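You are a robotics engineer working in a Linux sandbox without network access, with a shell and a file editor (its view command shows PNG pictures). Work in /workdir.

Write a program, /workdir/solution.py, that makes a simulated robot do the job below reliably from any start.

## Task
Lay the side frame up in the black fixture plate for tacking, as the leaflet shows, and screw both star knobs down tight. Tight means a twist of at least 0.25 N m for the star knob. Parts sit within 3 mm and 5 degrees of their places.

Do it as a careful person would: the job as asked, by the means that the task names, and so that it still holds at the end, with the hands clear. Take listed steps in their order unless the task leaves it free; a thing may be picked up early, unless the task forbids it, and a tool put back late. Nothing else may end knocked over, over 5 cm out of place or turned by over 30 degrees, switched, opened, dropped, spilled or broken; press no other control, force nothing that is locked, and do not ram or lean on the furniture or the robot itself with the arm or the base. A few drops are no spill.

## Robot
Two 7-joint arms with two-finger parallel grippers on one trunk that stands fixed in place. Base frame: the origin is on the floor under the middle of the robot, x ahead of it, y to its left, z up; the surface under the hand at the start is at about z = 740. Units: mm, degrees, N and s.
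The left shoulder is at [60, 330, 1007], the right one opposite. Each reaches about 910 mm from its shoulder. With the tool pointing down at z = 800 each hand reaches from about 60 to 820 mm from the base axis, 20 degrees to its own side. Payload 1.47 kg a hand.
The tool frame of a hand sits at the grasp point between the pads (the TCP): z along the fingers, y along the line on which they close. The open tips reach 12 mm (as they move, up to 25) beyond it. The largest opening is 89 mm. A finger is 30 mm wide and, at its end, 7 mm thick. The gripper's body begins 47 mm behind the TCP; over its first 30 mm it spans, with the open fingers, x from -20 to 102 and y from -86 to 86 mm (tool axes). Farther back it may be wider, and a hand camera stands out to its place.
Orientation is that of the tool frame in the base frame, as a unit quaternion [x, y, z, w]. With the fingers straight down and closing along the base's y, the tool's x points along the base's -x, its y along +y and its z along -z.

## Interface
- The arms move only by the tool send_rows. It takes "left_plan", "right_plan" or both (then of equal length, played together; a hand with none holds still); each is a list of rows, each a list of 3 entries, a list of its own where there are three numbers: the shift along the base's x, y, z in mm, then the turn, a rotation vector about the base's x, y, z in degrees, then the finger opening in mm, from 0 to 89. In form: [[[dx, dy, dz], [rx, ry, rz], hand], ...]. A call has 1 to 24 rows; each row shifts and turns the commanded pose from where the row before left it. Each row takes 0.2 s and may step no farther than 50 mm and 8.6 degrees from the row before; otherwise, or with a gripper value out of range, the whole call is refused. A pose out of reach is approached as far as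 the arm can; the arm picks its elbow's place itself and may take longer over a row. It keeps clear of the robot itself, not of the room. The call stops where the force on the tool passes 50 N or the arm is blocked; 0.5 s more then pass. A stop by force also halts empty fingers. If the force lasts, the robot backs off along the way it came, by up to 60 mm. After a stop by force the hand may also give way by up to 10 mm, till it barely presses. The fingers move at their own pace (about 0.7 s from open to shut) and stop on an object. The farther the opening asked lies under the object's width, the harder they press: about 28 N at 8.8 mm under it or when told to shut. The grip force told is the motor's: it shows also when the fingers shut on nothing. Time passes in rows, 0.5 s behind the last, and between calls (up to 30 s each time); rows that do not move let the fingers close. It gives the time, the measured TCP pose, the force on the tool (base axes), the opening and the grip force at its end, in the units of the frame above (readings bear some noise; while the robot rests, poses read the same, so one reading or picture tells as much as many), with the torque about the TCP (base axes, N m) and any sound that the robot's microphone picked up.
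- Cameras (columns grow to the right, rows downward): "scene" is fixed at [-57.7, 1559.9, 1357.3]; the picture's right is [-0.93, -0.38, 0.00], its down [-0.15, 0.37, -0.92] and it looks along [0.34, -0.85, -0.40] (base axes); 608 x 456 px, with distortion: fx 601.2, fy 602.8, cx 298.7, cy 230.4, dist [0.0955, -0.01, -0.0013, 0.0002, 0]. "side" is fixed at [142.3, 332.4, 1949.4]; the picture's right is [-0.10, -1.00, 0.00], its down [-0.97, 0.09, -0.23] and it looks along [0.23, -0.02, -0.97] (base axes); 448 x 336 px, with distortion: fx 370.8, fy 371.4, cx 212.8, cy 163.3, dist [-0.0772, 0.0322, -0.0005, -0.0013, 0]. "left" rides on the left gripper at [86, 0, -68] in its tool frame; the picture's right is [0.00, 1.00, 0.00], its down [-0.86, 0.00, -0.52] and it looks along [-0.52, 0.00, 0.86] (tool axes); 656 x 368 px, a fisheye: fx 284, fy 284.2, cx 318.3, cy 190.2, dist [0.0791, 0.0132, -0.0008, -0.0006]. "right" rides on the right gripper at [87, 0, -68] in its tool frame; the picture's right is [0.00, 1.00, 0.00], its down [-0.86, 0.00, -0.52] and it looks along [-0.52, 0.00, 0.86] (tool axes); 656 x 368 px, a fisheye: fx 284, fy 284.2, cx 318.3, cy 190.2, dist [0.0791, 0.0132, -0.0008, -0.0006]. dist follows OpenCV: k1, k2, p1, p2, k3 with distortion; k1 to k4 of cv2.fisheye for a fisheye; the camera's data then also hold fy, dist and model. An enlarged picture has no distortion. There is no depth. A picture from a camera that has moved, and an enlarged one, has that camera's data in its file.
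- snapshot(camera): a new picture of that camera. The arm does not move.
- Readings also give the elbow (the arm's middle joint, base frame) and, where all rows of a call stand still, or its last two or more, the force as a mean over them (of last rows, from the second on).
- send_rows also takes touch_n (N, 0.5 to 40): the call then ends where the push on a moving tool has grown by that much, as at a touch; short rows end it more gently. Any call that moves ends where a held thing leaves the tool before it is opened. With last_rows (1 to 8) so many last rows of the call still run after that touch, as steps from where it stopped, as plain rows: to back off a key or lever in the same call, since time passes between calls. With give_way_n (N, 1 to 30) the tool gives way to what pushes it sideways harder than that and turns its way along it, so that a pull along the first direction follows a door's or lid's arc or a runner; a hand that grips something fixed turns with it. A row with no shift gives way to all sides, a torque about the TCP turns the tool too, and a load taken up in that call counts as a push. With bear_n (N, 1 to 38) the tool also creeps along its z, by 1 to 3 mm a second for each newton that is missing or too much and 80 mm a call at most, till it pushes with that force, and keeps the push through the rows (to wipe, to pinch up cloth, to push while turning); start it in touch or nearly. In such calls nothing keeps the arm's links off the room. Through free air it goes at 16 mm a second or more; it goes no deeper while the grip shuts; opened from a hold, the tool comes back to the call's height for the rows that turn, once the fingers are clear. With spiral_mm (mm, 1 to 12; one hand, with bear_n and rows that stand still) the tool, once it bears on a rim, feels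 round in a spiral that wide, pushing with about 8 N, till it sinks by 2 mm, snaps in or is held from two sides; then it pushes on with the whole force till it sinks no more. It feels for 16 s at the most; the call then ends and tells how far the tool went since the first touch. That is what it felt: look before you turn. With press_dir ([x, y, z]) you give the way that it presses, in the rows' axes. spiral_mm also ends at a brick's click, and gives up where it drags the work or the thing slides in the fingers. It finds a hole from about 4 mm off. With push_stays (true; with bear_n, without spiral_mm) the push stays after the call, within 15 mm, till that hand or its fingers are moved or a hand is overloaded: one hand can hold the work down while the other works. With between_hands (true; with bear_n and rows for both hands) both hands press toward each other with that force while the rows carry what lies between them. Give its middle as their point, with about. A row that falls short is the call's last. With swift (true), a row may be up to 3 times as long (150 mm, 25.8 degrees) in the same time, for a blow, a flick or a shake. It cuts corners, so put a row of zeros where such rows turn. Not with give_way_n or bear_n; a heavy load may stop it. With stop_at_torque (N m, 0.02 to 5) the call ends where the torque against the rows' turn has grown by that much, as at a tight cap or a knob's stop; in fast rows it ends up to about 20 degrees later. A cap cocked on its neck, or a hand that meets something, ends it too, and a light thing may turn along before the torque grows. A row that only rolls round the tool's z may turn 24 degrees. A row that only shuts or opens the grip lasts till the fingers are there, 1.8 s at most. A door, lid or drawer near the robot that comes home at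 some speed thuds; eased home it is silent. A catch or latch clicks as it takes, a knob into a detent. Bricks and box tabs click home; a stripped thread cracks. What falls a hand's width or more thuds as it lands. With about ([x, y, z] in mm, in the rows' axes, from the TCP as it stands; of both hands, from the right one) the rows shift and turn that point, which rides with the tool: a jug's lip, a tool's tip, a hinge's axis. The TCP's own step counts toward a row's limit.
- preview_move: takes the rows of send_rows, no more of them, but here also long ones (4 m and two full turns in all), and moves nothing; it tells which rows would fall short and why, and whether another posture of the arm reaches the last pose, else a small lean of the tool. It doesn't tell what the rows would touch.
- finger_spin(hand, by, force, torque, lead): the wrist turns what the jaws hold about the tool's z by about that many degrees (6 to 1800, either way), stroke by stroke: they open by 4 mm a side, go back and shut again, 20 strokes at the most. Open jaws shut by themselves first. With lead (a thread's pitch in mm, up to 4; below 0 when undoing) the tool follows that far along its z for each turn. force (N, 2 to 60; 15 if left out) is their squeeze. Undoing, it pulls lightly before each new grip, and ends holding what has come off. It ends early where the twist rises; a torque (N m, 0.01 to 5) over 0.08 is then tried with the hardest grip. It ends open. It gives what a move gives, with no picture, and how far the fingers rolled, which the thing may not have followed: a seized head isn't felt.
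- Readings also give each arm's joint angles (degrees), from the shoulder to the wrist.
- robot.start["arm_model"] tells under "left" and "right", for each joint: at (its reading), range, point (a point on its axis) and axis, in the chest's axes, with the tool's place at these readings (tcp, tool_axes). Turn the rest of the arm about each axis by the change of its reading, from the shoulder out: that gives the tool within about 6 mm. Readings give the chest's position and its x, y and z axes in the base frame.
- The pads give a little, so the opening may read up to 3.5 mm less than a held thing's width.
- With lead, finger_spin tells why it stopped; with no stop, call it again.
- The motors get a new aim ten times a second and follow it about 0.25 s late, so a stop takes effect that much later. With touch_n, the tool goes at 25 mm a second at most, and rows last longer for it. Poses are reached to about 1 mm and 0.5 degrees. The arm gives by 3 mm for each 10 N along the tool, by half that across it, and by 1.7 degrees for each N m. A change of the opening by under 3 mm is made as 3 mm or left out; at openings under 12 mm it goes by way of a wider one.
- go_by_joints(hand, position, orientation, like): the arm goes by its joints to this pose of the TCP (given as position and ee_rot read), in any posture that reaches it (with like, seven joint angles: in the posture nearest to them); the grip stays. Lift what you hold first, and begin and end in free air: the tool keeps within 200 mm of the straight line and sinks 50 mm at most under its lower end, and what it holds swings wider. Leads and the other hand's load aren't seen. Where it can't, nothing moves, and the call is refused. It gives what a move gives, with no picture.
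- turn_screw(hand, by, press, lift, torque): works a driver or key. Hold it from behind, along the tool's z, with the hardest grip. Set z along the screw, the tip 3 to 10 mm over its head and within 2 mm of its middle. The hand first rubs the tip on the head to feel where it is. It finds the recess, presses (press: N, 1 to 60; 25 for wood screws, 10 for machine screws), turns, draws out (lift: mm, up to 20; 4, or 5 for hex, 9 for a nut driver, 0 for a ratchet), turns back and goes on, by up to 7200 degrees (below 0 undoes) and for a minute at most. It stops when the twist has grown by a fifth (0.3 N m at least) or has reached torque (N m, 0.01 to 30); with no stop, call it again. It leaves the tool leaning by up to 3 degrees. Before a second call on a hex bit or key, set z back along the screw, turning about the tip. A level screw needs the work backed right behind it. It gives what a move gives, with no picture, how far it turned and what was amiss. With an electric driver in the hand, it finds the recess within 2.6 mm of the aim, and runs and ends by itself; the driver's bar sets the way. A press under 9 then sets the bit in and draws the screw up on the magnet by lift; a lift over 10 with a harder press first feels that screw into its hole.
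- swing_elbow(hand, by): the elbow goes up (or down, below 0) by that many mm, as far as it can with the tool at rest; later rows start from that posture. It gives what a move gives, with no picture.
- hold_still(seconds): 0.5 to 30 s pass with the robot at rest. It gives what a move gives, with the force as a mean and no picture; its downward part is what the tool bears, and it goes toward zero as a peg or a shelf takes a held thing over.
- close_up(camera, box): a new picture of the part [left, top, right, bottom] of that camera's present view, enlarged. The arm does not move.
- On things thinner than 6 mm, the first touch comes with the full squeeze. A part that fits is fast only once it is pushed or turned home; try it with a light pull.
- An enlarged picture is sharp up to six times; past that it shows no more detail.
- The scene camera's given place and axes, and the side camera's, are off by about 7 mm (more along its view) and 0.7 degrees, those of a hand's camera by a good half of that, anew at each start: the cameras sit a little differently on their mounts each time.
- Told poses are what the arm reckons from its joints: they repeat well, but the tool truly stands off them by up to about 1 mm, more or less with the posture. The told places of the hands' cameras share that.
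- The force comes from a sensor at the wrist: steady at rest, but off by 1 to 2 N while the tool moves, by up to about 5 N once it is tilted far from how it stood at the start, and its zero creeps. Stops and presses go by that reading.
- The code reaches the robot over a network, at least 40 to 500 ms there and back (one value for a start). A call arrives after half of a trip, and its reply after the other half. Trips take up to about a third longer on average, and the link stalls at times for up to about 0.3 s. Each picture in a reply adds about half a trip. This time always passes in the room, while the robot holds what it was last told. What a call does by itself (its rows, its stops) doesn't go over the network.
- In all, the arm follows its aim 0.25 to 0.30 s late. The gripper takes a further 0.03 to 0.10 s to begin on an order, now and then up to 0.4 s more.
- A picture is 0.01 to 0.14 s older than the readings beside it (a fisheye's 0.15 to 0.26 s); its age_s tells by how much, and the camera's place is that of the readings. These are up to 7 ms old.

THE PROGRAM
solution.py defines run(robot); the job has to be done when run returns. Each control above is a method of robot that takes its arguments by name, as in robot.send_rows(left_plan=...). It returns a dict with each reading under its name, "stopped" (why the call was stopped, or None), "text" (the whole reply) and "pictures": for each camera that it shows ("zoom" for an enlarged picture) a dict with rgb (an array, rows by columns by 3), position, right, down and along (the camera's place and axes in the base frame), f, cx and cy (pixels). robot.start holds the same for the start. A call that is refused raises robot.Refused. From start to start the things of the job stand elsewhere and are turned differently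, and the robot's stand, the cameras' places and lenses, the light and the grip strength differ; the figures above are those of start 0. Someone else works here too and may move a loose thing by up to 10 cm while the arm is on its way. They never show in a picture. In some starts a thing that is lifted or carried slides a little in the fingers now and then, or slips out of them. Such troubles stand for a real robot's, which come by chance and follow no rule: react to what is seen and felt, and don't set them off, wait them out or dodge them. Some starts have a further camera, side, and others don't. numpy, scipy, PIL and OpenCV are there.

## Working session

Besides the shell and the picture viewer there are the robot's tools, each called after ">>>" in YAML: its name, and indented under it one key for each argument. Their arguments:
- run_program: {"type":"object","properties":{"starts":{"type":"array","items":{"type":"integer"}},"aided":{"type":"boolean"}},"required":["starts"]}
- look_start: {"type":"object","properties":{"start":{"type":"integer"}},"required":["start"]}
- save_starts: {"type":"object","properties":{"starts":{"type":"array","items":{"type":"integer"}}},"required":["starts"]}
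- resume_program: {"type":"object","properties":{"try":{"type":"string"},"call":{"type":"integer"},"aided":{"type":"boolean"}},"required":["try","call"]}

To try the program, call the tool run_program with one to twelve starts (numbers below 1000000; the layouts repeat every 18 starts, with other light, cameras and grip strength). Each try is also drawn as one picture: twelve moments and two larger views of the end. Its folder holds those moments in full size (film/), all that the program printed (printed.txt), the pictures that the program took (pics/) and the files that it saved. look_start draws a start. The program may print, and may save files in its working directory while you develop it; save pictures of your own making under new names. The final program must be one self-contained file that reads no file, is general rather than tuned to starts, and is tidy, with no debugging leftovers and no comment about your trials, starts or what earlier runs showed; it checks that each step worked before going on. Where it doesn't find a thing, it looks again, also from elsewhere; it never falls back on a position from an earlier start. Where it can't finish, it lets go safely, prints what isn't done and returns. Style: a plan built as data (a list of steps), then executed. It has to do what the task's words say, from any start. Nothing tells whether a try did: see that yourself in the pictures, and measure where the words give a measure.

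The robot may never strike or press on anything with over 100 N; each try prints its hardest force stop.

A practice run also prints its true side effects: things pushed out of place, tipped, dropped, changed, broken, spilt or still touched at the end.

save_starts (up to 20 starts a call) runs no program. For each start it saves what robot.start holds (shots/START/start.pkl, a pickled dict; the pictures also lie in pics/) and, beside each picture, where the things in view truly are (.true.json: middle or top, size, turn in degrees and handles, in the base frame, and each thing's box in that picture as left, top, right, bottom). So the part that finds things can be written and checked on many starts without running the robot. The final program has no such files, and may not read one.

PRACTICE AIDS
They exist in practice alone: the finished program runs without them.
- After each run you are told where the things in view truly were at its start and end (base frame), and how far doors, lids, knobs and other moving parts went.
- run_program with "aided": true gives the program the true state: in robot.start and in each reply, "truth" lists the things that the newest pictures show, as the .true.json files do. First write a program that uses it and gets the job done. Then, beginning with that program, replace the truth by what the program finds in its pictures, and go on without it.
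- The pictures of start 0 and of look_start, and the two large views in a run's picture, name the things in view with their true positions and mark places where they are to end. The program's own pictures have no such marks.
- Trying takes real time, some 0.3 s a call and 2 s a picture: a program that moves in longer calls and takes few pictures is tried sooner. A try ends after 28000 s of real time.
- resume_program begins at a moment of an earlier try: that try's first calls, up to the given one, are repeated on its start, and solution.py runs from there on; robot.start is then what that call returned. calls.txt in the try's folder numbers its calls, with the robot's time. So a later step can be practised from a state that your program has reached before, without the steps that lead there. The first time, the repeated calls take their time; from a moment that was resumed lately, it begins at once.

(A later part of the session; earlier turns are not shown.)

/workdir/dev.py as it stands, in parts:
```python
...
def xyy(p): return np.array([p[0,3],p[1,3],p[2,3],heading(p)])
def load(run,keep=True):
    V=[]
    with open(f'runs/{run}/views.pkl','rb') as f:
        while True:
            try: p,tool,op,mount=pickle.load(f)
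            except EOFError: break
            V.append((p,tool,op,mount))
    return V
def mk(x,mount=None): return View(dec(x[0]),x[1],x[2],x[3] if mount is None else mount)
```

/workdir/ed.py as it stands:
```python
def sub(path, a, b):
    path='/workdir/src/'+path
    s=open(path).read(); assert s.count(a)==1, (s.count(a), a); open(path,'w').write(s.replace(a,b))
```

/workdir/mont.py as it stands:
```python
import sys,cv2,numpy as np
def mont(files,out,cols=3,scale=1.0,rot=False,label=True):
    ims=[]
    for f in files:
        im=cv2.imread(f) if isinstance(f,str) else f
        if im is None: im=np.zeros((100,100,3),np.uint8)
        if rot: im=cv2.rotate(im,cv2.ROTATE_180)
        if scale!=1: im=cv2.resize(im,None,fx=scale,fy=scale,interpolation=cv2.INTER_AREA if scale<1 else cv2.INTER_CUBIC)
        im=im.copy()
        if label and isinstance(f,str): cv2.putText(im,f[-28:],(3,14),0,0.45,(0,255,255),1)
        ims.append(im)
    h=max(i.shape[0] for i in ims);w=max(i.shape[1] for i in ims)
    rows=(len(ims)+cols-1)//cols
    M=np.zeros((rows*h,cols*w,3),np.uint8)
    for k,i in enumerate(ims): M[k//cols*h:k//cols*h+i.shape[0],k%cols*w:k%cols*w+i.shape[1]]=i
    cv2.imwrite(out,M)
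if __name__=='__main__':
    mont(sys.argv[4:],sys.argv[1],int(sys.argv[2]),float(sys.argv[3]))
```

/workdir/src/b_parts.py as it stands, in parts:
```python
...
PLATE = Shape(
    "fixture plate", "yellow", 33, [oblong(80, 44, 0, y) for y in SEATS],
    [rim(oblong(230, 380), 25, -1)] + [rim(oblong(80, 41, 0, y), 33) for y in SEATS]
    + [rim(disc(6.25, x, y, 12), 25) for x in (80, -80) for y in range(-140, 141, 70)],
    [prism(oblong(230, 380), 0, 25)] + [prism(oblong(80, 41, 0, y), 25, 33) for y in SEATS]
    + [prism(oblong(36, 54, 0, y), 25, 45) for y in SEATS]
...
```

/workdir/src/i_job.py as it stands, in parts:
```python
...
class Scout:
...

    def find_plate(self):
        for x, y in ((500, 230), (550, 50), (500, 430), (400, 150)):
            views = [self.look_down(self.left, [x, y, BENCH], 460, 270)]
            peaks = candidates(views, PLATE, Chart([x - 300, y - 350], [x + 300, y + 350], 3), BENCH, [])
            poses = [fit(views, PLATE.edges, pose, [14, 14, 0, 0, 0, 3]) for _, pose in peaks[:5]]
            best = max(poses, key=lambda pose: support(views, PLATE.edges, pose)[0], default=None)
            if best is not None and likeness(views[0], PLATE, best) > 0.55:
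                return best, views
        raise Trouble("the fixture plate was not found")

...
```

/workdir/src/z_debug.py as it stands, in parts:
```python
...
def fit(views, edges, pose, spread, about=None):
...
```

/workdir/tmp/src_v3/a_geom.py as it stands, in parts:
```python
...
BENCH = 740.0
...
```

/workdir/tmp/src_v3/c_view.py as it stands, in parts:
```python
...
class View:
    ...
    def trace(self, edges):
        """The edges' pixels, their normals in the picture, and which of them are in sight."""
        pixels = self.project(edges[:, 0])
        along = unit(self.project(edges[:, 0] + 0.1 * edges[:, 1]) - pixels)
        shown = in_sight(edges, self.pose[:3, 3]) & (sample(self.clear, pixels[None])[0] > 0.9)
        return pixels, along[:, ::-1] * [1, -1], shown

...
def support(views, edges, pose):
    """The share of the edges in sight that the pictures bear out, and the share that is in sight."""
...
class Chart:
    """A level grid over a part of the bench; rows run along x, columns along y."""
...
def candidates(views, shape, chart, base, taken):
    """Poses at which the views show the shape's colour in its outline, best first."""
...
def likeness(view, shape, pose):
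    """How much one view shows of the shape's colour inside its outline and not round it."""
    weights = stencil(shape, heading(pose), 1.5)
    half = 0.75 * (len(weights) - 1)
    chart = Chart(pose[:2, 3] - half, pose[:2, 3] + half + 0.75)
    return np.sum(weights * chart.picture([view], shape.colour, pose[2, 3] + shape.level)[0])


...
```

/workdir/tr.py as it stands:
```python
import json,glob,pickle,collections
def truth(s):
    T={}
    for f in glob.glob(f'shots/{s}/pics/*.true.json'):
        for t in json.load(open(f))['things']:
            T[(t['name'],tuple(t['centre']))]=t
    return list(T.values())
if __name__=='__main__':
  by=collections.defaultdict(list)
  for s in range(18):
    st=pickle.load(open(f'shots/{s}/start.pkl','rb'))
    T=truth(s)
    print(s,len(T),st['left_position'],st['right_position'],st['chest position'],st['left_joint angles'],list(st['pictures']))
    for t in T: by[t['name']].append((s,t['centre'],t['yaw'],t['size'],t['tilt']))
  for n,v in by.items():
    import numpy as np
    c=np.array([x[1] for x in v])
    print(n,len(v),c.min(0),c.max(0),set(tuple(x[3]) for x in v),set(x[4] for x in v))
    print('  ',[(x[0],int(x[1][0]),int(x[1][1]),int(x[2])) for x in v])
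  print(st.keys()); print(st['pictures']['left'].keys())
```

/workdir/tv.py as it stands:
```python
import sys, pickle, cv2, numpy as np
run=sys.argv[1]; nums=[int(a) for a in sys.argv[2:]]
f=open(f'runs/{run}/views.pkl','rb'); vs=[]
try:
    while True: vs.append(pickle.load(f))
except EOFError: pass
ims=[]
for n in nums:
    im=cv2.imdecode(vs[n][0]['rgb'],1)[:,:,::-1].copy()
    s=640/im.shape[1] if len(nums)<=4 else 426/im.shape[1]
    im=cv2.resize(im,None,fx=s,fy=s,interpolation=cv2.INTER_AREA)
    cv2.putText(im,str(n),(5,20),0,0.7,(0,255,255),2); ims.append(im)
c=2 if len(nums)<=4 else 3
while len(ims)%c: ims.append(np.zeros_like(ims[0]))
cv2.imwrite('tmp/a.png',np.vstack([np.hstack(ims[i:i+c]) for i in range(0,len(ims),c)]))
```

>>> run_program:
  starts: [12,13,14,15,16,17]
  aided: true

```text
start 12: the program ran to its end; ended at 1518 s after 646 calls; force stops 0; side effects: none; picture: runs/019_start12/film.png
truly, at the start (base frame, mm): locating pin middle [703.0, 257.0, 782.0], turned -69.0 degrees; corner gusset middle [360.0, 464.0, 751.0], turned 162.0 degrees; locating pin middle [704.0, 53.0, 782.0], turned -3.0 degrees; corner gusset middle [481.0, 454.0, 751.0], turned 120.0 degrees; locating pin middle [761.0, -242.0, 782.0], turned 15.0 degrees; corner gusset middle [607.0, 446.0, 751.0], turned -64.0 degrees; locating pin middle [826.0, -21.0, 782.0], turned -82.0 degrees; corner gusset middle [381.0, 194.0, 751.0], turned 142.0 degrees; short cross tube middle [412.0, -47.0, 760.0], turned -2.0 degrees; short cross tube middle [388.0, -124.0, 760.0], turned -15.0 degrees; short cross tube middle [402.0, -280.0, 760.0], turned 66.0 degrees; drilled rail middle [470.0, 555.0, 760.0], turned 0.0 degrees; clamp bar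 middle [515.0, -117.0, 747.0], turned -83.0 degrees; thrust collar middle [428.0, 64.0, 746.0], turned 13.0 degrees; drilled rail middle [517.0, 668.0, 760.0], turned 7.0 degrees; clamp bar middle [572.0, -346.0, 747.0], turned -32.0 degrees
truly, at the end (base frame, mm): locating pin middle [635.0, 60.0, 789.0], turned -83.0 degrees; corner gusset middle [495.0, 320.0, 824.0], turned 90.0 degrees; locating pin middle [635.0, 341.0, 789.0], turned 23.0 degrees; corner gusset middle [494.0, 81.0, 824.0], turned -178.0 degrees; locating pin middle [475.0, 60.0, 789.0], turned 46.0 degrees; corner gusset middle [615.0, 320.0, 824.0], turned 0.0 degrees; locating pin middle [475.0, 340.0, 789.0], turned -38.0 degrees; corner gusset middle [615.0, 80.0, 824.0], turned -90.0 degrees; short cross tube middle [555.0, 200.0, 793.0], turned 0.0 degrees; short cross tube middle [556.0, 340.0, 793.0], turned 0.0 degrees; short cross tube middle [556.0, 60.0, 793.0], turned 180.0 degrees; drilled rail middle [635.0, 201.0, 793.0], turned -90.0 degrees; clamp bar middle [555.0, 261.0, 820.0], turned 0.0 degrees; thrust collar middle [555.0, 138.0, 833.0], turned 29.0 degrees; drilled rail middle [475.0, 200.0, 793.0], turned -90.0 degrees; clamp bar middle [556.0, 139.0, 820.0], turned 0.0 degrees
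gusset (-80, 140): the gusset was dropped for a test
gusset (-80, -140): the gusset was dropped for a test
clamp bar (0, 62): the clamp bar was dropped for a test

start 13: the program ran to its end; ended at 1351 s after 494 calls; force stops 4, the hardest at 83 N; side effects: none; picture: runs/019_start13/film.png
truly, at the start (base frame, mm): locating pin middle [523.0, 80.0, 782.0], turned -74.0 degrees; corner gusset middle [333.0, 574.0, 751.0], turned -10.0 degrees; locating pin middle [694.0, -58.0, 782.0], turned 56.0 degrees; corner gusset middle [498.0, 526.0, 751.0], turned 7.0 degrees; locating pin middle [522.0, -67.0, 782.0], turned 57.0 degrees; corner gusset middle [740.0, 496.0, 751.0], turned -72.0 degrees; locating pin middle [793.0, -76.0, 782.0], turned -111.0 degrees; corner gusset middle [365.0, 221.0, 751.0], turned -47.0 degrees; short cross tube middle [404.0, 37.0, 760.0], turned 11.0 degrees; short cross tube middle [392.0, -45.0, 760.0], turned -3.0 degrees; short cross tube middle [393.0, -123.0, 760.0], turned 8.0 degrees; drilled rail middle [529.0, 670.0, 760.0], turned -2.0 degrees; clamp bar middle [455.0, -209.0, 747.0], turned -4.0 degrees; thrust collar middle [365.0, 426.0, 746.0], turned -86.0 degrees; drilled rail middle [472.0, 760.0, 760.0], turned -7.0 degrees; clamp bar middle [581.0, -31.0, 747.0], turned -90.0 degrees
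truly, at the end (base frame, mm): locating pin middle [506.0, -78.0, 749.0], turned -139.0 degrees; corner gusset middle [333.0, 574.0, 751.0], turned -10.0 degrees; locating pin middle [694.0, -58.0, 782.0], turned 56.0 degrees; corner gusset middle [498.0, 526.0, 751.0], turned 7.0 degrees; locating pin middle [522.0, -67.0, 782.0], turned 57.0 degrees; corner gusset middle [740.0, 496.0, 751.0], turned -72.0 degrees; locating pin middle [793.0, -76.0, 782.0], turned -111.0 degrees; corner gusset middle [365.0, 221.0, 751.0], turned -47.0 degrees; short cross tube middle [397.0, 39.0, 760.0], turned 13.0 degrees; short cross tube middle [392.0, -45.0, 760.0], turned -3.0 degrees; short cross tube middle [393.0, -123.0, 760.0], turned 8.0 degrees; drilled rail middle [529.0, 670.0, 760.0], turned -2.0 degrees; clamp bar middle [455.0, -209.0, 747.0], turned -4.0 degrees; thrust collar middle [365.0, 426.0, 746.0], turned -86.0 degrees; drilled rail middle [472.0, 760.0, 760.0], turned -7.0 degrees; clamp bar middle [485.0, 99.0, 769.0], turned 79.0 degrees
pin (80, 140): the pin was dropped for a test
pin (80, 140): the clamp bar slipped out of the fingers
pin (80, 140): the left hand did not get through: it bears on something
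pin (80, 140): the left hand did not get through: stopped in row 5 (left hand): the force on the tool passed its limit at 50 N (the readings are from after the stop); the commanded pose is now the measured one
pin (80, 140): the left hand did not get through: it bears on something
pin (80, 140): the left hand did not get through: it bears on something
pin (80, 140): the left hand did not get through: stopped in row 9 (left hand): the force on the tool passed its limit at 54 N (the readings are from after the stop); the commanded pose is now the measured one
pin (80, 140): the fingers did not shut on the pin
pin (80, 140): the clamp bar is no longer where it was
pin (80, 140): the left hand did not get through: stopped in row 3 (left hand): the force on the tool passed its limit at 83 N (the readings are from after the stop); the commanded pose is now the measured one
pin (80, 140): the left hand did not get through: stopped in row 3 (left hand): the force on the tool passed its limit at 55 N (the readings are from after the stop); the commanded pose is now the measured one
pin (80, 140): the pin is no longer where it was
Stopped: too many tries at the pin (80, 140). Not done: pin (80, 140), pin (80, -140), pin (-80, 140), pin (-80, -140), rail (80, 0), rail (-80, 0), cross tube (0, 140), cross tube (0, 0), cross tube (0, -140), gusset (80, 140), gusset (80, -140), gusset (-80, 140), gusset (-80, -140), clamp bar (0, 62), clamp bar (0, -62), collar (0, 62), collar (0, -62), star knob (0, 62), star knob (0, -62)

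start 14: the program ran to its end; ended at 78 s after 41 calls; force stops 0; side effects: none; picture: runs/019_start14/film.png
truly, at the start (base frame, mm): locating pin middle [683.0, 130.0, 782.0], turned -82.0 degrees; corner gusset middle [384.0, 347.0, 751.0], turned -93.0 degrees; locating pin middle [533.0, -349.0, 782.0], turned -30.0 degrees; corner gusset middle [509.0, 351.0, 751.0], turned 124.0 degrees; locating pin middle [684.0, -215.0, 782.0], turned -120.0 degrees; corner gusset middle [644.0, 359.0, 751.0], turned 106.0 degrees; locating pin middle [786.0, -266.0, 782.0], turned -53.0 degrees; corner gusset middle [356.0, 93.0, 751.0], turned -24.0 degrees; short cross tube middle [392.0, -136.0, 760.0], turned 9.0 degrees; short cross tube middle [395.0, -439.0, 760.0], turned -6.0 degrees; short cross tube middle [436.0, -331.0, 760.0], turned -69.0 degrees; drilled rail middle [492.0, 465.0, 760.0], turned -3.0 degrees; clamp bar middle [514.0, -217.0, 747.0], turned -86.0 degrees; thrust collar middle [370.0, 270.0, 746.0], turned 68.0 degrees; drilled rail middle [681.0, 574.0, 760.0], turned 13.0 degrees; clamp bar middle [579.0, -225.0, 747.0], turned -87.0 degrees
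truly, at the end (base frame, mm): locating pin middle [683.0, 130.0, 782.0], turned -82.0 degrees; corner gusset middle [384.0, 347.0, 751.0], turned -93.0 degrees; locating pin middle [533.0, -349.0, 782.0], turned -30.0 degrees; corner gusset middle [509.0, 351.0, 751.0], turned 124.0 degrees; locating pin middle [684.0, -215.0, 782.0], turned -120.0 degrees; corner gusset middle [644.0, 359.0, 751.0], turned 106.0 degrees; locating pin middle [786.0, -266.0, 782.0], turned -53.0 degrees; corner gusset middle [356.0, 93.0, 751.0], turned -24.0 degrees; short cross tube middle [392.0, -136.0, 760.0], turned 9.0 degrees; short cross tube middle [395.0, -439.0, 760.0], turned -6.0 degrees; short cross tube middle [436.0, -331.0, 760.0], turned -69.0 degrees; drilled rail middle [492.0, 465.0, 760.0], turned -3.0 degrees; clamp bar middle [514.0, -217.0, 747.0], turned -86.0 degrees; thrust collar middle [370.0, 270.0, 746.0], turned 68.0 degrees; drilled rail middle [681.0, 574.0, 760.0], turned 13.0 degrees; clamp bar middle [579.0, -225.0, 747.0], turned -87.0 degrees
Stopped: the right camera's pictures of the plate do not agree. Not done: pin (80, 140), pin (80, -140), pin (-80, 140), pin (-80, -140), rail (80, 0), rail (-80, 0), cross tube (0, 140), cross tube (0, 0), cross tube (0, -140), gusset (80, 140), gusset (80, -140), gusset (-80, 140), gusset (-80, -140), clamp bar (0, 62), clamp bar (0, -62), collar (0, 62), collar (0, -62), star knob (0, 62), star knob (0, -62)

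start 15: the program ran to its end; ended at 3161 s after 1440 calls; force stops 0; side effects: none; picture: runs/019_start15/film.png
truly, at the start (base frame, mm): locating pin middle [737.0, 22.0, 782.0], turned 85.0 degrees; corner gusset middle [437.0, 550.0, 751.0], turned -81.0 degrees; locating pin middle [746.0, 143.0, 782.0], turned 16.0 degrees; corner gusset middle [574.0, 493.0, 751.0], turned -87.0 degrees; locating pin middle [465.0, -237.0, 782.0], turned 46.0 degrees; corner gusset middle [716.0, 472.0, 751.0], turned 12.0 degrees; locating pin middle [798.0, -55.0, 782.0], turned 174.0 degrees; corner gusset middle [442.0, 253.0, 751.0], turned 120.0 degrees; short cross tube middle [596.0, -272.0, 760.0], turned 29.0 degrees; short cross tube middle [438.0, -93.0, 760.0], turned 3.0 degrees; short cross tube middle [476.0, -160.0, 760.0], turned 5.0 degrees; drilled rail middle [662.0, 617.0, 760.0], turned 3.0 degrees; clamp bar middle [574.0, -46.0, 747.0], turned -95.0 degrees; thrust collar middle [461.0, 136.0, 746.0], turned -139.0 degrees; drilled rail middle [583.0, 737.0, 760.0], turned 167.0 degrees; clamp bar middle [633.0, -62.0, 747.0], turned -89.0 degrees
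truly, at the end (base frame, mm): locating pin middle [525.0, 390.0, 789.0], turned -135.0 degrees; corner gusset middle [659.0, 378.0, 824.0], turned -21.0 degrees; locating pin middle [685.0, 110.0, 789.0], turned 8.0 degrees; corner gusset middle [665.0, 129.0, 824.0], turned -90.0 degrees; locating pin middle [685.0, 390.0, 789.0], turned -45.0 degrees; corner gusset middle [546.0, 371.0, 824.0], turned 90.0 degrees; locating pin middle [525.0, 110.0, 789.0], turned 165.0 degrees; corner gusset middle [546.0, 130.0, 824.0], turned -180.0 degrees; short cross tube middle [606.0, 110.0, 793.0], turned 179.0 degrees; short cross tube middle [606.0, 250.0, 793.0], turned 0.0 degrees; short cross tube middle [604.0, 390.0, 793.0], turned 0.0 degrees; drilled rail middle [686.0, 250.0, 793.0], turned -90.0 degrees; clamp bar middle [606.0, 189.0, 820.0], turned 0.0 degrees; thrust collar middle [177.0, 88.0, 52.0], turned -40.0 degrees; drilled rail middle [525.0, 251.0, 793.0], turned 90.0 degrees; clamp bar middle [606.0, 313.0, 820.0], turned 0.0 degrees
pin (80, 140): the pin was dropped for a test
pin (80, 140): the pin is no longer where it was
pin (80, 140): the pin is no longer where it was
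pin (80, 140): the fingers met something on their way to the pin
pin (-80, 140): the pin was dropped for a test
rail (-80, 0): the rail is no longer where it was
cross tube (0, 140): the cross tube was dropped for a test
gusset (80, -140): the gusset was dropped for a test
gusset (80, -140): the left hand did not get through: it bears on something
collar (0, -62): the collar was dropped for a test
collar (0, -62): the fingers did not shut on the collar
collar (0, -62): the fingers met something on their way to the collar
collar (0, -62): no collar can be taken
collar (0, -62): no collar can be taken
collar (0, -62): no collar can be taken
collar (0, -62): no collar can be taken
collar (0, -62): no collar can be taken
collar (0, -62): the fingers did not shut on the collar
collar (0, -62): the fingers did not shut on the collar
collar (0, -62): no collar can be taken
collar (0, -62): no collar can be taken
collar (0, -62): no collar can be taken
collar (0, -62): no collar can be taken
Stopped: too many tries at the collar (0, -62). Not done: collar (0, -62), star knob (0, 62), star knob (0, -62), gusset (80, 140), gusset (80, -140), gusset (-80, 140), gusset (-80, -140)

start 16: the program ran to its end; ended at 678 s after 271 calls; force stops 0; side effects: none; picture: runs/019_start16/film.png
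truly, at the start (base frame, mm): locating pin middle [254.0, 36.0, 782.0], turned 160.0 degrees; corner gusset middle [293.0, 385.0, 751.0], turned -175.0 degrees; locating pin middle [580.0, -207.0, 782.0], turned 85.0 degrees; corner gusset middle [419.0, 407.0, 751.0], turned 162.0 degrees; locating pin middle [605.0, -159.0, 782.0], turned 149.0 degrees; corner gusset middle [606.0, 417.0, 751.0], turned -164.0 degrees; locating pin middle [380.0, -52.0, 782.0], turned -46.0 degrees; corner gusset middle [290.0, 165.0, 751.0], turned 100.0 degrees; short cross tube middle [271.0, -104.0, 760.0], turned 6.0 degrees; short cross tube middle [278.0, -353.0, 760.0], turned 163.0 degrees; short cross tube middle [523.0, -373.0, 760.0], turned 167.0 degrees; drilled rail middle [405.0, 510.0, 760.0], turned 0.0 degrees; clamp bar middle [418.0, -180.0, 747.0], turned -90.0 degrees; thrust collar middle [280.0, -22.0, 746.0], turned 58.0 degrees; drilled rail middle [403.0, 659.0, 760.0], turned 170.0 degrees; clamp bar middle [475.0, -157.0, 747.0], turned -90.0 degrees
truly, at the end (base frame, mm): locating pin middle [535.0, 10.0, 789.0], turned -169.0 degrees; corner gusset middle [293.0, 385.0, 751.0], turned -175.0 degrees; locating pin middle [591.0, -5.0, 749.0], turned -61.0 degrees; corner gusset middle [419.0, 407.0, 751.0], turned 162.0 degrees; locating pin middle [375.0, 290.0, 789.0], turned 179.0 degrees; corner gusset middle [606.0, 417.0, 751.0], turned -164.0 degrees; locating pin middle [535.0, 290.0, 789.0], turned -1.0 degrees; corner gusset middle [290.0, 165.0, 751.0], turned 100.0 degrees; short cross tube middle [271.0, -104.0, 760.0], turned 6.0 degrees; short cross tube middle [278.0, -353.0, 760.0], turned 163.0 degrees; short cross tube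 middle [523.0, -373.0, 760.0], turned 167.0 degrees; drilled rail middle [405.0, 510.0, 760.0], turned 0.0 degrees; clamp bar middle [418.0, -180.0, 747.0], turned -90.0 degrees; thrust collar middle [280.0, -22.0, 746.0], turned 58.0 degrees; drilled rail middle [403.0, 659.0, 760.0], turned 170.0 degrees; clamp bar middle [475.0, -157.0, 747.0], turned -90.0 degrees
pin (-80, 140): the pin was dropped for a test
pin (-80, 140): the fingers did not shut on the pin
pin (-80, 140): the fingers did not shut on the pin
pin (-80, 140): the fingers did not shut on the pin
pin (-80, 140): the fingers did not shut on the pin
pin (-80, -140): no pin can be taken
pin (-80, -140): no pin can be taken
pin (-80, -140): no pin can be taken
pin (-80, -140): no pin can be taken
pin (-80, -140): no pin can be taken
pin (-80, -140): no pin can be taken
pin (-80, -140): no pin can be taken
pin (-80, -140): no pin can be taken
pin (-80, -140): no pin can be taken
pin (-80, -140): no pin can be taken
pin (-80, -140): no pin can be taken
pin (-80, -140): no pin can be taken
pin (-80, -140): no pin can be taken
pin (-80, -140): no pin can be taken
Stopped: too many tries at the pin (-80, -140). Not done: pin (-80, -140), rail (80, 0), rail (-80, 0), cross tube (0, 140), cross tube (0, 0), cross tube (0, -140), gusset (80, 140), gusset (80, -140), gusset (-80, 140), gusset (-80, -140), clamp bar (0, 62), clamp bar (0, -62), collar (0, 62), collar (0, -62), star knob (0, 62), star knob (0, -62)

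start 17: the program ran to its end; ended at 2088 s after 892 calls; force stops 0; side effects: none; picture: runs/019_start17/film.png
truly, at the start (base frame, mm): locating pin middle [305.0, -48.0, 782.0], turned 11.0 degrees; corner gusset middle [273.0, 361.0, 751.0], turned -100.0 degrees; locating pin middle [602.0, 35.0, 782.0], turned -22.0 degrees; corner gusset middle [416.0, 366.0, 751.0], turned -80.0 degrees; locating pin middle [551.0, -372.0, 782.0], turned 59.0 degrees; corner gusset middle [533.0, 360.0, 751.0], turned -161.0 degrees; locating pin middle [576.0, -321.0, 782.0], turned 75.0 degrees; corner gusset middle [300.0, 87.0, 751.0], turned 91.0 degrees; short cross tube middle [413.0, -396.0, 760.0], turned -35.0 degrees; short cross tube middle [601.0, -120.0, 760.0], turned 87.0 degrees; short cross tube middle [285.0, -383.0, 760.0], turned -127.0 degrees; drilled rail middle [373.0, 450.0, 760.0], turned 0.0 degrees; clamp bar middle [303.0, -227.0, 747.0], turned 156.0 degrees; thrust collar middle [282.0, 181.0, 746.0], turned 88.0 degrees; drilled rail middle [449.0, 551.0, 760.0], turned 13.0 degrees; clamp bar middle [452.0, -189.0, 747.0], turned -96.0 degrees
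truly, at the end (base frame, mm): locating pin middle [535.0, -40.0, 789.0], turned -79.0 degrees; corner gusset middle [395.0, -20.0, 824.0], turned 180.0 degrees; locating pin middle [535.0, 240.0, 789.0], turned 69.0 degrees; corner gusset middle [514.0, 221.0, 824.0], turned 0.0 degrees; locating pin middle [375.0, -40.0, 789.0], turned 105.0 degrees; corner gusset middle [516.0, -19.0, 824.0], turned -90.0 degrees; locating pin middle [375.0, 240.0, 789.0], turned -45.0 degrees; corner gusset middle [394.0, 220.0, 824.0], turned 91.0 degrees; short cross tube middle [455.0, 100.0, 793.0], turned 0.0 degrees; short cross tube middle [455.0, 239.0, 793.0], turned -180.0 degrees; short cross tube middle [455.0, -40.0, 793.0], turned 180.0 degrees; drilled rail middle [374.0, 99.0, 793.0], turned -90.0 degrees; clamp bar middle [455.0, 162.0, 820.0], turned -180.0 degrees; thrust collar middle [455.0, 38.0, 833.0], turned 87.0 degrees; drilled rail middle [535.0, 101.0, 793.0], turned -90.0 degrees; clamp bar middle [455.0, 38.0, 820.0], turned 0.0 degrees
pin (80, 140): the pin was dropped for a test
pin (80, 140): the pin slipped out of the fingers
pin (80, 140): the left hand did not get through: it bears on something
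pin (80, -140): the pin is no longer where it was
pin (-80, 140): the right hand did not get through: it bears on something
pin (-80, 140): the pin is no longer where it was
pin (-80, 140): the pin is no longer where it was
pin (-80, 140): the left hand does not reach
```

```bash
cd /workdir && grep -v '    \. ' runs/019_start14/trace.txt | cut -c1-220 | tail -20; python tv.py 019_start14 5 6 7 8 9 10 11 12 
```

```text
[18|10] VIEW 0
[21|12] VIEW 1
[27|16] VIEW 2
[32|20] VIEW 3
[37|24] VIEW 4
[40|26] VIEW 5
[46|28] VIEW 6
[49|30] VIEW 7
[52|32] VIEW 8
[60|35] VIEW 9
[64|37] VIEW 10
[67|39] VIEW 11
[70|41] VIEW 12
[70|41] TROUBLE the right camera's pictures of the plate do not agree
```

View /workdir/tmp/a.png

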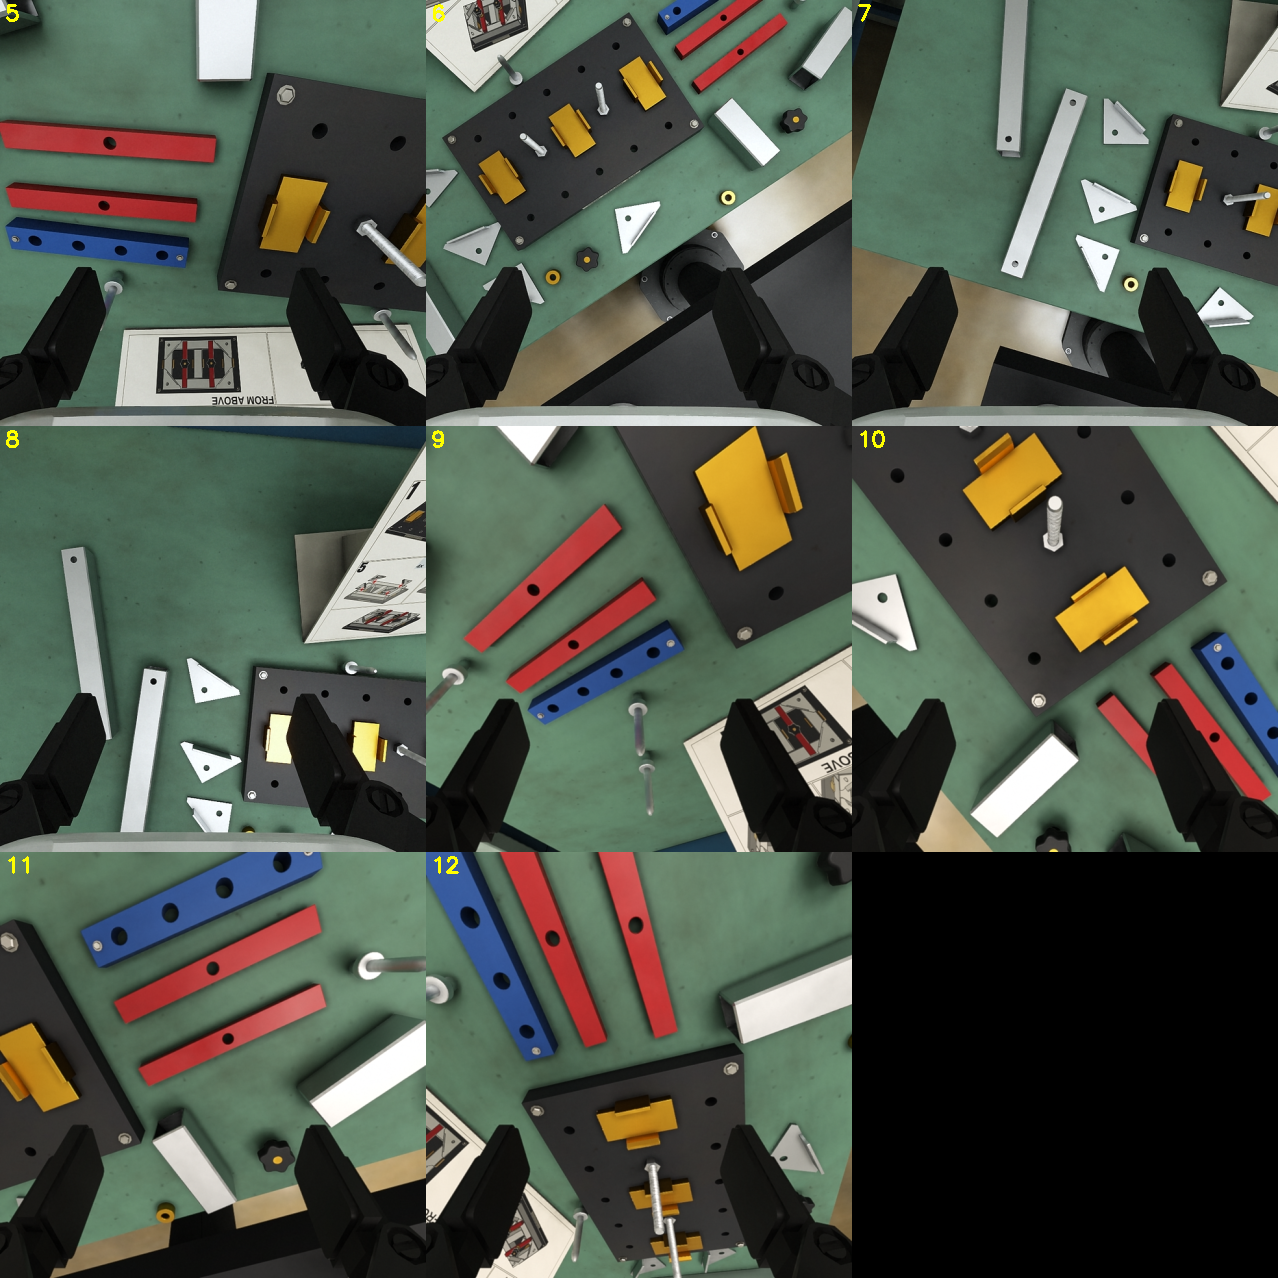

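```bash
cd /workdir && cat > t26.py <<'E'
exec(open('/workdir/dev.py').read())
ims=[]
for run in sys.argv[1:]:
    V=load(run); views=[mk(V[0],np.zeros(6))]; x,y=500,230
    peaks=candidates(views,PLATE,Chart([x-300,y-350],[x+300,y+350],3),BENCH,[])
    print(run)
    for s,p in peaks[:5]:
        q=fit(views,PLATE.edges,p,[14,14,0,0,0,3]); print('  ',round(s,2),xyy(p),xyy(q),np.array(support(views,PLATE.edges,q)),round(likeness(views[0],PLATE,q),2))
    ims.append(cv2.resize(views[0].rgb.astype(np.uint8)[:,:,::-1],(420,420)))
cv2.imwrite('tmp/a.png',np.hstack(ims))
E
python t26.py 019_start14 019_start17 019_start12
```

```text
019_start14
   0.83 [551. 108. 740.  -0.] [552.39 105.74 740.    -0.13] [0.42 0.91] 0.77
   0.58 [551. -33. 740.  -0.] [552.37 -31.85 740.     0.04] [0.53 0.53] 0.56
   0.53 [551. 246. 740.  -0.] [552.8  243.1  740.    -0.15] [0.24 0.98] 0.45
019_start17
   0.69 [458. 102. 740.  -0.] [456.7  101.06 740.     0.06] [0.9  0.98] 0.7
   0.46 [458. -39. 740.  -0.] [456.88 -39.13 740.     0.12] [0.85 0.6 ] 0.47
   0.41 [458. 243. 740.  -0.] [456.6  241.25 740.     0.05] [0.52 1.  ] 0.41
019_start12
   0.67 [551. 201. 740.  -0.] [550.12 201.66 740.    -0.06] [0.81 0.97] 0.69
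   0.45 [551. 342. 740.  -0.] [550.27 341.78 740.    -0.09] [0.49 1.  ] 0.46
   0.44 [551.  63. 740.  -0.] [549.82  61.54 740.    -0.11] [0.54 0.87] 0.42
```

View /workdir/tmp/a.png

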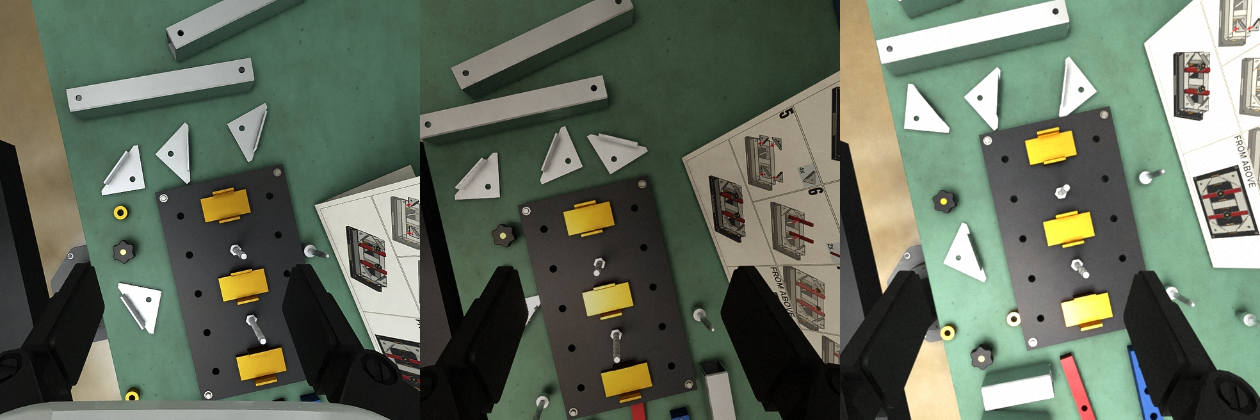

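```bash
cd /workdir && cat > tmp/e1.py <<'E'
from ed import sub
sub('i_job.py','''    def find_plate(self):
''','''    def find_plate(self):
        """Looks for the plate till a view shows all three seats, so that one pose plainly stands out."""
''')
sub('i_job.py','''            poses = [fit(views, PLATE.edges, pose, [14, 14, 0, 0, 0, 3]) for _, pose in peaks[:5]]
            best = max(poses, key=lambda pose: support(views, PLATE.edges, pose)[0], default=None)
            if best is not None and likeness(views[0], PLATE, best) > 0.55:
                return best, views
''','''            if peaks and peaks[0][0] > 1.2 * max([0.4] + [score for score, _ in peaks[1:]]):
                return fit(views, PLATE.edges, peaks[0][1], [14, 14, 0, 0, 0, 3]), views
''')
E
python tmp/e1.py
cat > tr.sh <<'E'
#!/bin/bash
# tr.sh RUN [from [to]]: events of a run by call number
grep -v '    \. \|VIEW\|\[\] \[\]$\|FIT sight\|LOWER.*True' runs/$1/trace.txt | awk -F'[|\\]]' -v a=${2:-0} -v b=${3:-99999} '$2>=a && $2<=b' | sed 's/  */ /g; s/\[ /[/g; s/ (the readings.*//' | cut -c1-${4:-190}
E
chmod +x tr.sh; ./tr.sh 019_start13 44 | grep -v 'FIND' | head -70
```

```text
[142|70] ANY gusset [17, 18, 19, 20] spot [554.21 360.49 770. ] sure 0.22 mid [579.89 329.06 797.67] z [0.6 0.65 0.47] truth corner gusset [498.0, 526.0, 751.0] 0
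[176|83] ANY gusset [21, 22, 23, 24] spot [538.21 496.49 770. ] sure 0.3 mid [510.42 550.72 783.52] z [-0.11 0.06 0.99] truth corner gusset [498.0, 526.0, 751.0] 0
[230|100] ANY gusset [26, 27, 28, 29] spot [478.28 544.72 770. ] sure 0.31 mid [505.32 552.92 781.9 ] z [-0.09 0.01 1. ] truth corner gusset [498.0, 526.0, 751.0] 0
[260|111] ANY gusset [30, 31, 32, 33] spot [454.28 476.72 770. ] sure 0.27 mid [503.02 548.45 781.18] z [-0.07 -0.14 0.99] truth corner gusset [498.0, 526.0, 751.0] 0
[312|131] ANY gusset [35, 36, 37, 38] spot [458.05 124.72 745. ] sure 0.3 mid [554.92 172.8 768.8 ] z [-0.16 -0.37 0.92] truth locating pin [523.0, 80.0, 782.0] 0
[342|140] ANY gusset [39, 40, 41, 42] spot [570.05 244.72 745. ] sure 0.29 mid [549.21 167.41 754.81] z [0.06 0.17 0.98] truth locating pin [523.0, 80.0, 782.0] 0
[396|162] ANY gusset [44, 45, 46, 47] spot [666.06 120.57 745. ] sure 0.3 mid [705.66 100.02 799. ] z [0.91 -0.09 0.4 ] truth locating pin [694.0, -58.0, 782.0] 0
[430|175] ANY gusset [48, 49, 50, 51] spot [398.06 112.57 757. ] sure 0.23 mid [470.23 160.09 753.99] z [-0.08 -0.03 1. ] truth locating pin [523.0, 80.0, 782.0] 0
[486|202] ANY gusset [55, 56, 57, 58] spot [626.04 142.37 745. ] sure 0.27 mid [548.36 149.73 757.81] z [-0.2 -0.12 0.97] truth locating pin [523.0, 80.0, 782.0] 0
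[528|220] ANY gusset [59, 60, 61, 62] spot [582.04 122.37 745. ] sure 0.33 mid [707.07 101.25 814.53] z [-0.99 0.05 0.16] truth locating pin [694.0, -58.0, 782.0] 0
[572|235] ANY gusset [64, 65, 66, 67] spot [616.17 218.7 745. ] sure 0.28 mid [548.94 167.27 754.91] z [-0.09 0.16 0.98] truth locating pin [523.0, 80.0, 782.0] 0
[603|246] ANY gusset [68, 69, 70, 71] spot [596.17 378.7 770. ] sure 0.23 mid [563.56 322.82 810.98] z [0.72 0.35 0.6 ] truth corner gusset [498.0, 526.0, 751.0] 0
[647|260] ANY gusset [73, 74, 75, 76] spot [529.93 164.66 745. ] sure 0.29 mid [552.99 167.78 758.31] z [0.04 -0.12 0.99] truth locating pin [523.0, 80.0, 782.0] 0
[679|271] ANY gusset [77, 78, 79, 80] spot [577.93 168.66 745. ] sure 0.27 mid [560.17 169.98 756.11] z [0.14 0.09 0.99] truth locating pin [523.0, 80.0, 782.0] 0
[721|288] ANY gusset [82, 83, 84, 85] spot [525.97 18.47 768.5 ] sure 0.26 mid [495.28 138.83 754.16] z [0.02 -0.11 0.99] truth locating pin [523.0, 80.0, 782.0] 0
[754|301] ANY gusset [86, 87, 88, 89] spot [633.97 -117.53 768. ] sure 0.29 mid [626.24 -71.28 774.06] z [0.04 0.02 1. ] truth clamp bar [581.0, -31.0, 747.0] 0
[792|315] ANY gusset [91, 92, 93, 94] spot [542.35 556.49 790. ] sure 0.33 mid [520.11 509.75 788.56] z [-0.54 -0.59 0.6 ] truth corner gusset [498.0, 526.0, 751.0] 0
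[826|328] ANY gusset [95, 96, 97, 98] spot [654.35 480.49 770. ] sure 0.25 mid [537.15 495.63 789.05] z [-0.52 -0.69 0.51] truth corner gusset [498.0, 526.0, 751.0] 0
[869|346] ANY gusset [100, 101, 102, 103] spot [350.28 360.72 769. ] sure 0.44 mid [388.81 221.23 754.44] z [-0.04 -0.01 1. ] truth corner gusset [365.0, 221.0, 751.0] 0
[869|346] SURVEY [array([554.3, 440.6, 740. , -0. , 0. ]), array([556.3, 439.9, 740. , 0.1, 0. ])] [array([-5.05, -0.5 , 2.63, -0.16, 0.22, 0.16]), array([3.27, 4.7 , -1.81, 0.62, -0.03, -0.
[869|346] STEP pin (80, 140)
[893|348] FIT refit PIN view 104 d [-1.69 1.85 0. 0. 0. 0. ] sup [0.72 1. ]
[893|348] MOVE pin left direct 0.1 pick [522. 81.1 802.8 150. 0. ] 21 put [634.4 580.5 809.8 -165. 0. ] 21
[897|350] FIT refit PIN view 105 d [0.6 -1.06 0. 0. 0. 0. ] sup [0.64 1. ]
[908|356] INJECTED pin [563.1 133. 817. 156.1 0.3]
[908|356] TROUBLE the pin was dropped for a test
[912|359] STRUCK pin [523.2 -67.8 740. -0. 0. ]
[933|371] ANY pin [107, 108, 109, 110] spot [579.1 73. 745. ] sure 0.49 mid [599.53 82.87 748.16] z [0.94 0.33 -0.1 ] truth locating pin [600.0, 82.0, 749.0] 97
[957|373] FIT refit BAR view 111 d [-0.49 -1.85 0. 0. 0. -0.33] sup [0.98 1. ]
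[957|373] MOVE clamp bar left ASIDE 19.1 pick [580.6 -30.7 767.6 -90. 0. ] 33 put [575. 150. 767.6 -150. 0. ] 33
[965|376] FIT refit BAR view 112 d [0.11 0.57 0. 0. 0. 0. ] sup [0.91 1. ]
[980|384] TROUBLE the clamp bar slipped out of the fingers
[980|384] DRIVE the clamp bar slipped out of the fingers goal [575.7 150.4 802.5 -150. 0. ] n 14 [19.19 26.74 0. 109.9 0. 43.36 49.2 ]
[1008|399] ANY clamp bar [114, 115, 116, 117] spot [593.9 65.2 745. ] sure 0.59 mid [582.59 44.6 760.32] z [-0.05 -0.12 0.99] truth clamp bar [583.0, 44.0, 761.0] 10
[1008|399] MOVE clamp bar left ASIDE 32.7 pick [578.8 38.5 783.3 -128.4 17.4] 33 put [546.4 147.9 770.7 -150. 10. ] 33
[1042|408] SHORT [546.4 147.9 805.6 -150. 10. ] 8 "-6.1, -342.9, 1296.9]\nleft joints allow a turn about the tool's z of: [270.0, -160.0]\nchest position: [-0.2, -0.1, 1007.0]\nchest axes: [
[1042|408] TROUBLE the left hand did not get through: it bears on something
[1042|408] DRIVE the left hand did not get through: it bears on something goal [546.4 147.9 805.6 -150. 10. ] n 7 [22.46 19.53 0. 122.56 -14.79 32.65 64.58]
[1044|409] TROUBLE the left hand did not get through: stopped in row 5 (left hand): the force on the tool passed its limit at 50 N
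[1044|409] DRIVE the left hand did not get through: stopped in row 5 (left hand): the force on the tool passed its limit at 50 N
[1046|410] SHORT [545.9 175. 805.6 180. 10. ] 5 "ow a turn about the tool's z of: [240.0, -200.0]\nchest position: [-0.0, -0.3, 1007.0]\nchest axes: [[1.0, 0.0, -0.0001], [0.0, 1.0, 0.0003],
[1046|410] TROUBLE the left hand did not get through: it bears on something
[1046|410] DRIVE the left hand did not get through: it bears on something goal [545.9 175. 805.6 180. 10. ] n 4 [18.22 16.73 0. 128.22 -7.23 25.72 24.51]
[1048|411] SHORT [520.9 175. 805.6 180. 10. ] 4 "ints allow a turn about the tool's z of: [210.0, -200.0]\nchest position: [-0.3, 0.0, 1007.0]\nchest axes: [[1.0, 0.0, 0.0003], [0.0, 1.0, 0.
[1048|411] TROUBLE the left hand did not get through: it bears on something
[1048|411] DRIVE the left hand did not get through: it bears on something goal [520.9 175. 805.6 180. 10. ] n 3 [19.09 13.25 0. 133.39 -8.04 24.1 26.18]
[1051|412] TROUBLE the left hand did not get through: stopped in row 9 (left hand): the force on the tool passed its limit at 54 N
[1051|412] DRIVE the left hand did not get through: stopped in row 9 (left hand): the force on the tool passed its limit at 54 N
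[1062|417] MOVE pin left ASIDE 73.4 pick [579.4 76.2 768.2 -160.3 4.4] 33 put [435.4 168.1 770.7 -120. 3. ] 33
[1091|422] TROUBLE the fingers did not shut on the pin
[1100|428] STRUCK star knob [526.5 21.7 740. 19.2 0. ]
[1100|428] STRUCK clamp bar [525. 150. 740. 30. 0.]
[1147|453] ANY pin [123, 124, 125, 126] spot [579.2 40.5 745. ] sure 0.47 mid [593.68 27.73 756.51] z [0.66 -0.7 0.27] truth locating pin [594.0, 27.0, 757.0] 75
[1176|455] FIT refit BAR view 127 d [0.96 -0.16 0. 0. 0. 0.04] sup [0.51 1. ]
[1176|455] MOVE clamp bar left ASIDE 15.1 pick [530.7 78.8 767.6 120.6 0. ] 33 put [500. 125. 767.6 90. 0. ] 33
[1180|457] FIT refit BAR view 128 d [-0.99 2.76 0. 0. 0. -1.35] sup [0.4 1. ]
[1180|457] TROUBLE the clamp bar is no longer where it was
[1207|461] FIT refit BAR view 130 d [0.07 0.04 0. 0. 0. 0.08] sup [0.47 1. ]
[1207|461] MOVE clamp bar left ASIDE 16.3 pick [531.5 78.8 767.6 -59.5 0. ] 33 put [500. 125. 767.6 -90. 0. ] 33
[1210|463] FIT refit BAR view 131 d [-1.55 2.48 0. 0. 0. -1.63] sup [0.41 1. ]
[1231|476] MOVE pin right ASIDE 55.5 pick [580.8 36.2 774.7 -44.1 35.2] 33 put [571.9 -125. 772.5 180. 40. ] 33
[1250|477] TROUBLE the left hand did not get through: stopped in row 3 (left hand): the force on the tool passed its limit at 83 N
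[1250|477] DRIVE the left hand did not get through: stopped in row 3 (left hand): the force on the tool passed its limit at 83 N
[1250|477] MOVE pin right ASIDE 55.5 pick [580.8 36.2 774.7 -44.1 35.2] 33 put [571.9 -125. 772.5 180. 40. ] 33
[1269|478] TROUBLE the left hand did not get through: stopped in row 3 (left hand): the force on the tool passed its limit at 55 N
[1269|478] DRIVE the left hand did not get through: stopped in row 3 (left hand): the force on the tool passed its limit at 55 N
[1269|478] MOVE pin right ASIDE 55.5 pick [580.8 36.2 774.7 -44.1 35.2] 33 put [571.9 -125. 772.5 180. 40. ] 33
[1346|495] FIT refit PIN view 132 d [0. 0. 0. 0. 0. 0.] sup [0. 1.]
[1346|495] TROUBLE the pin is no longer where it was
[1346|495] TROUBLE too many tries at the pin (80, 140)
```

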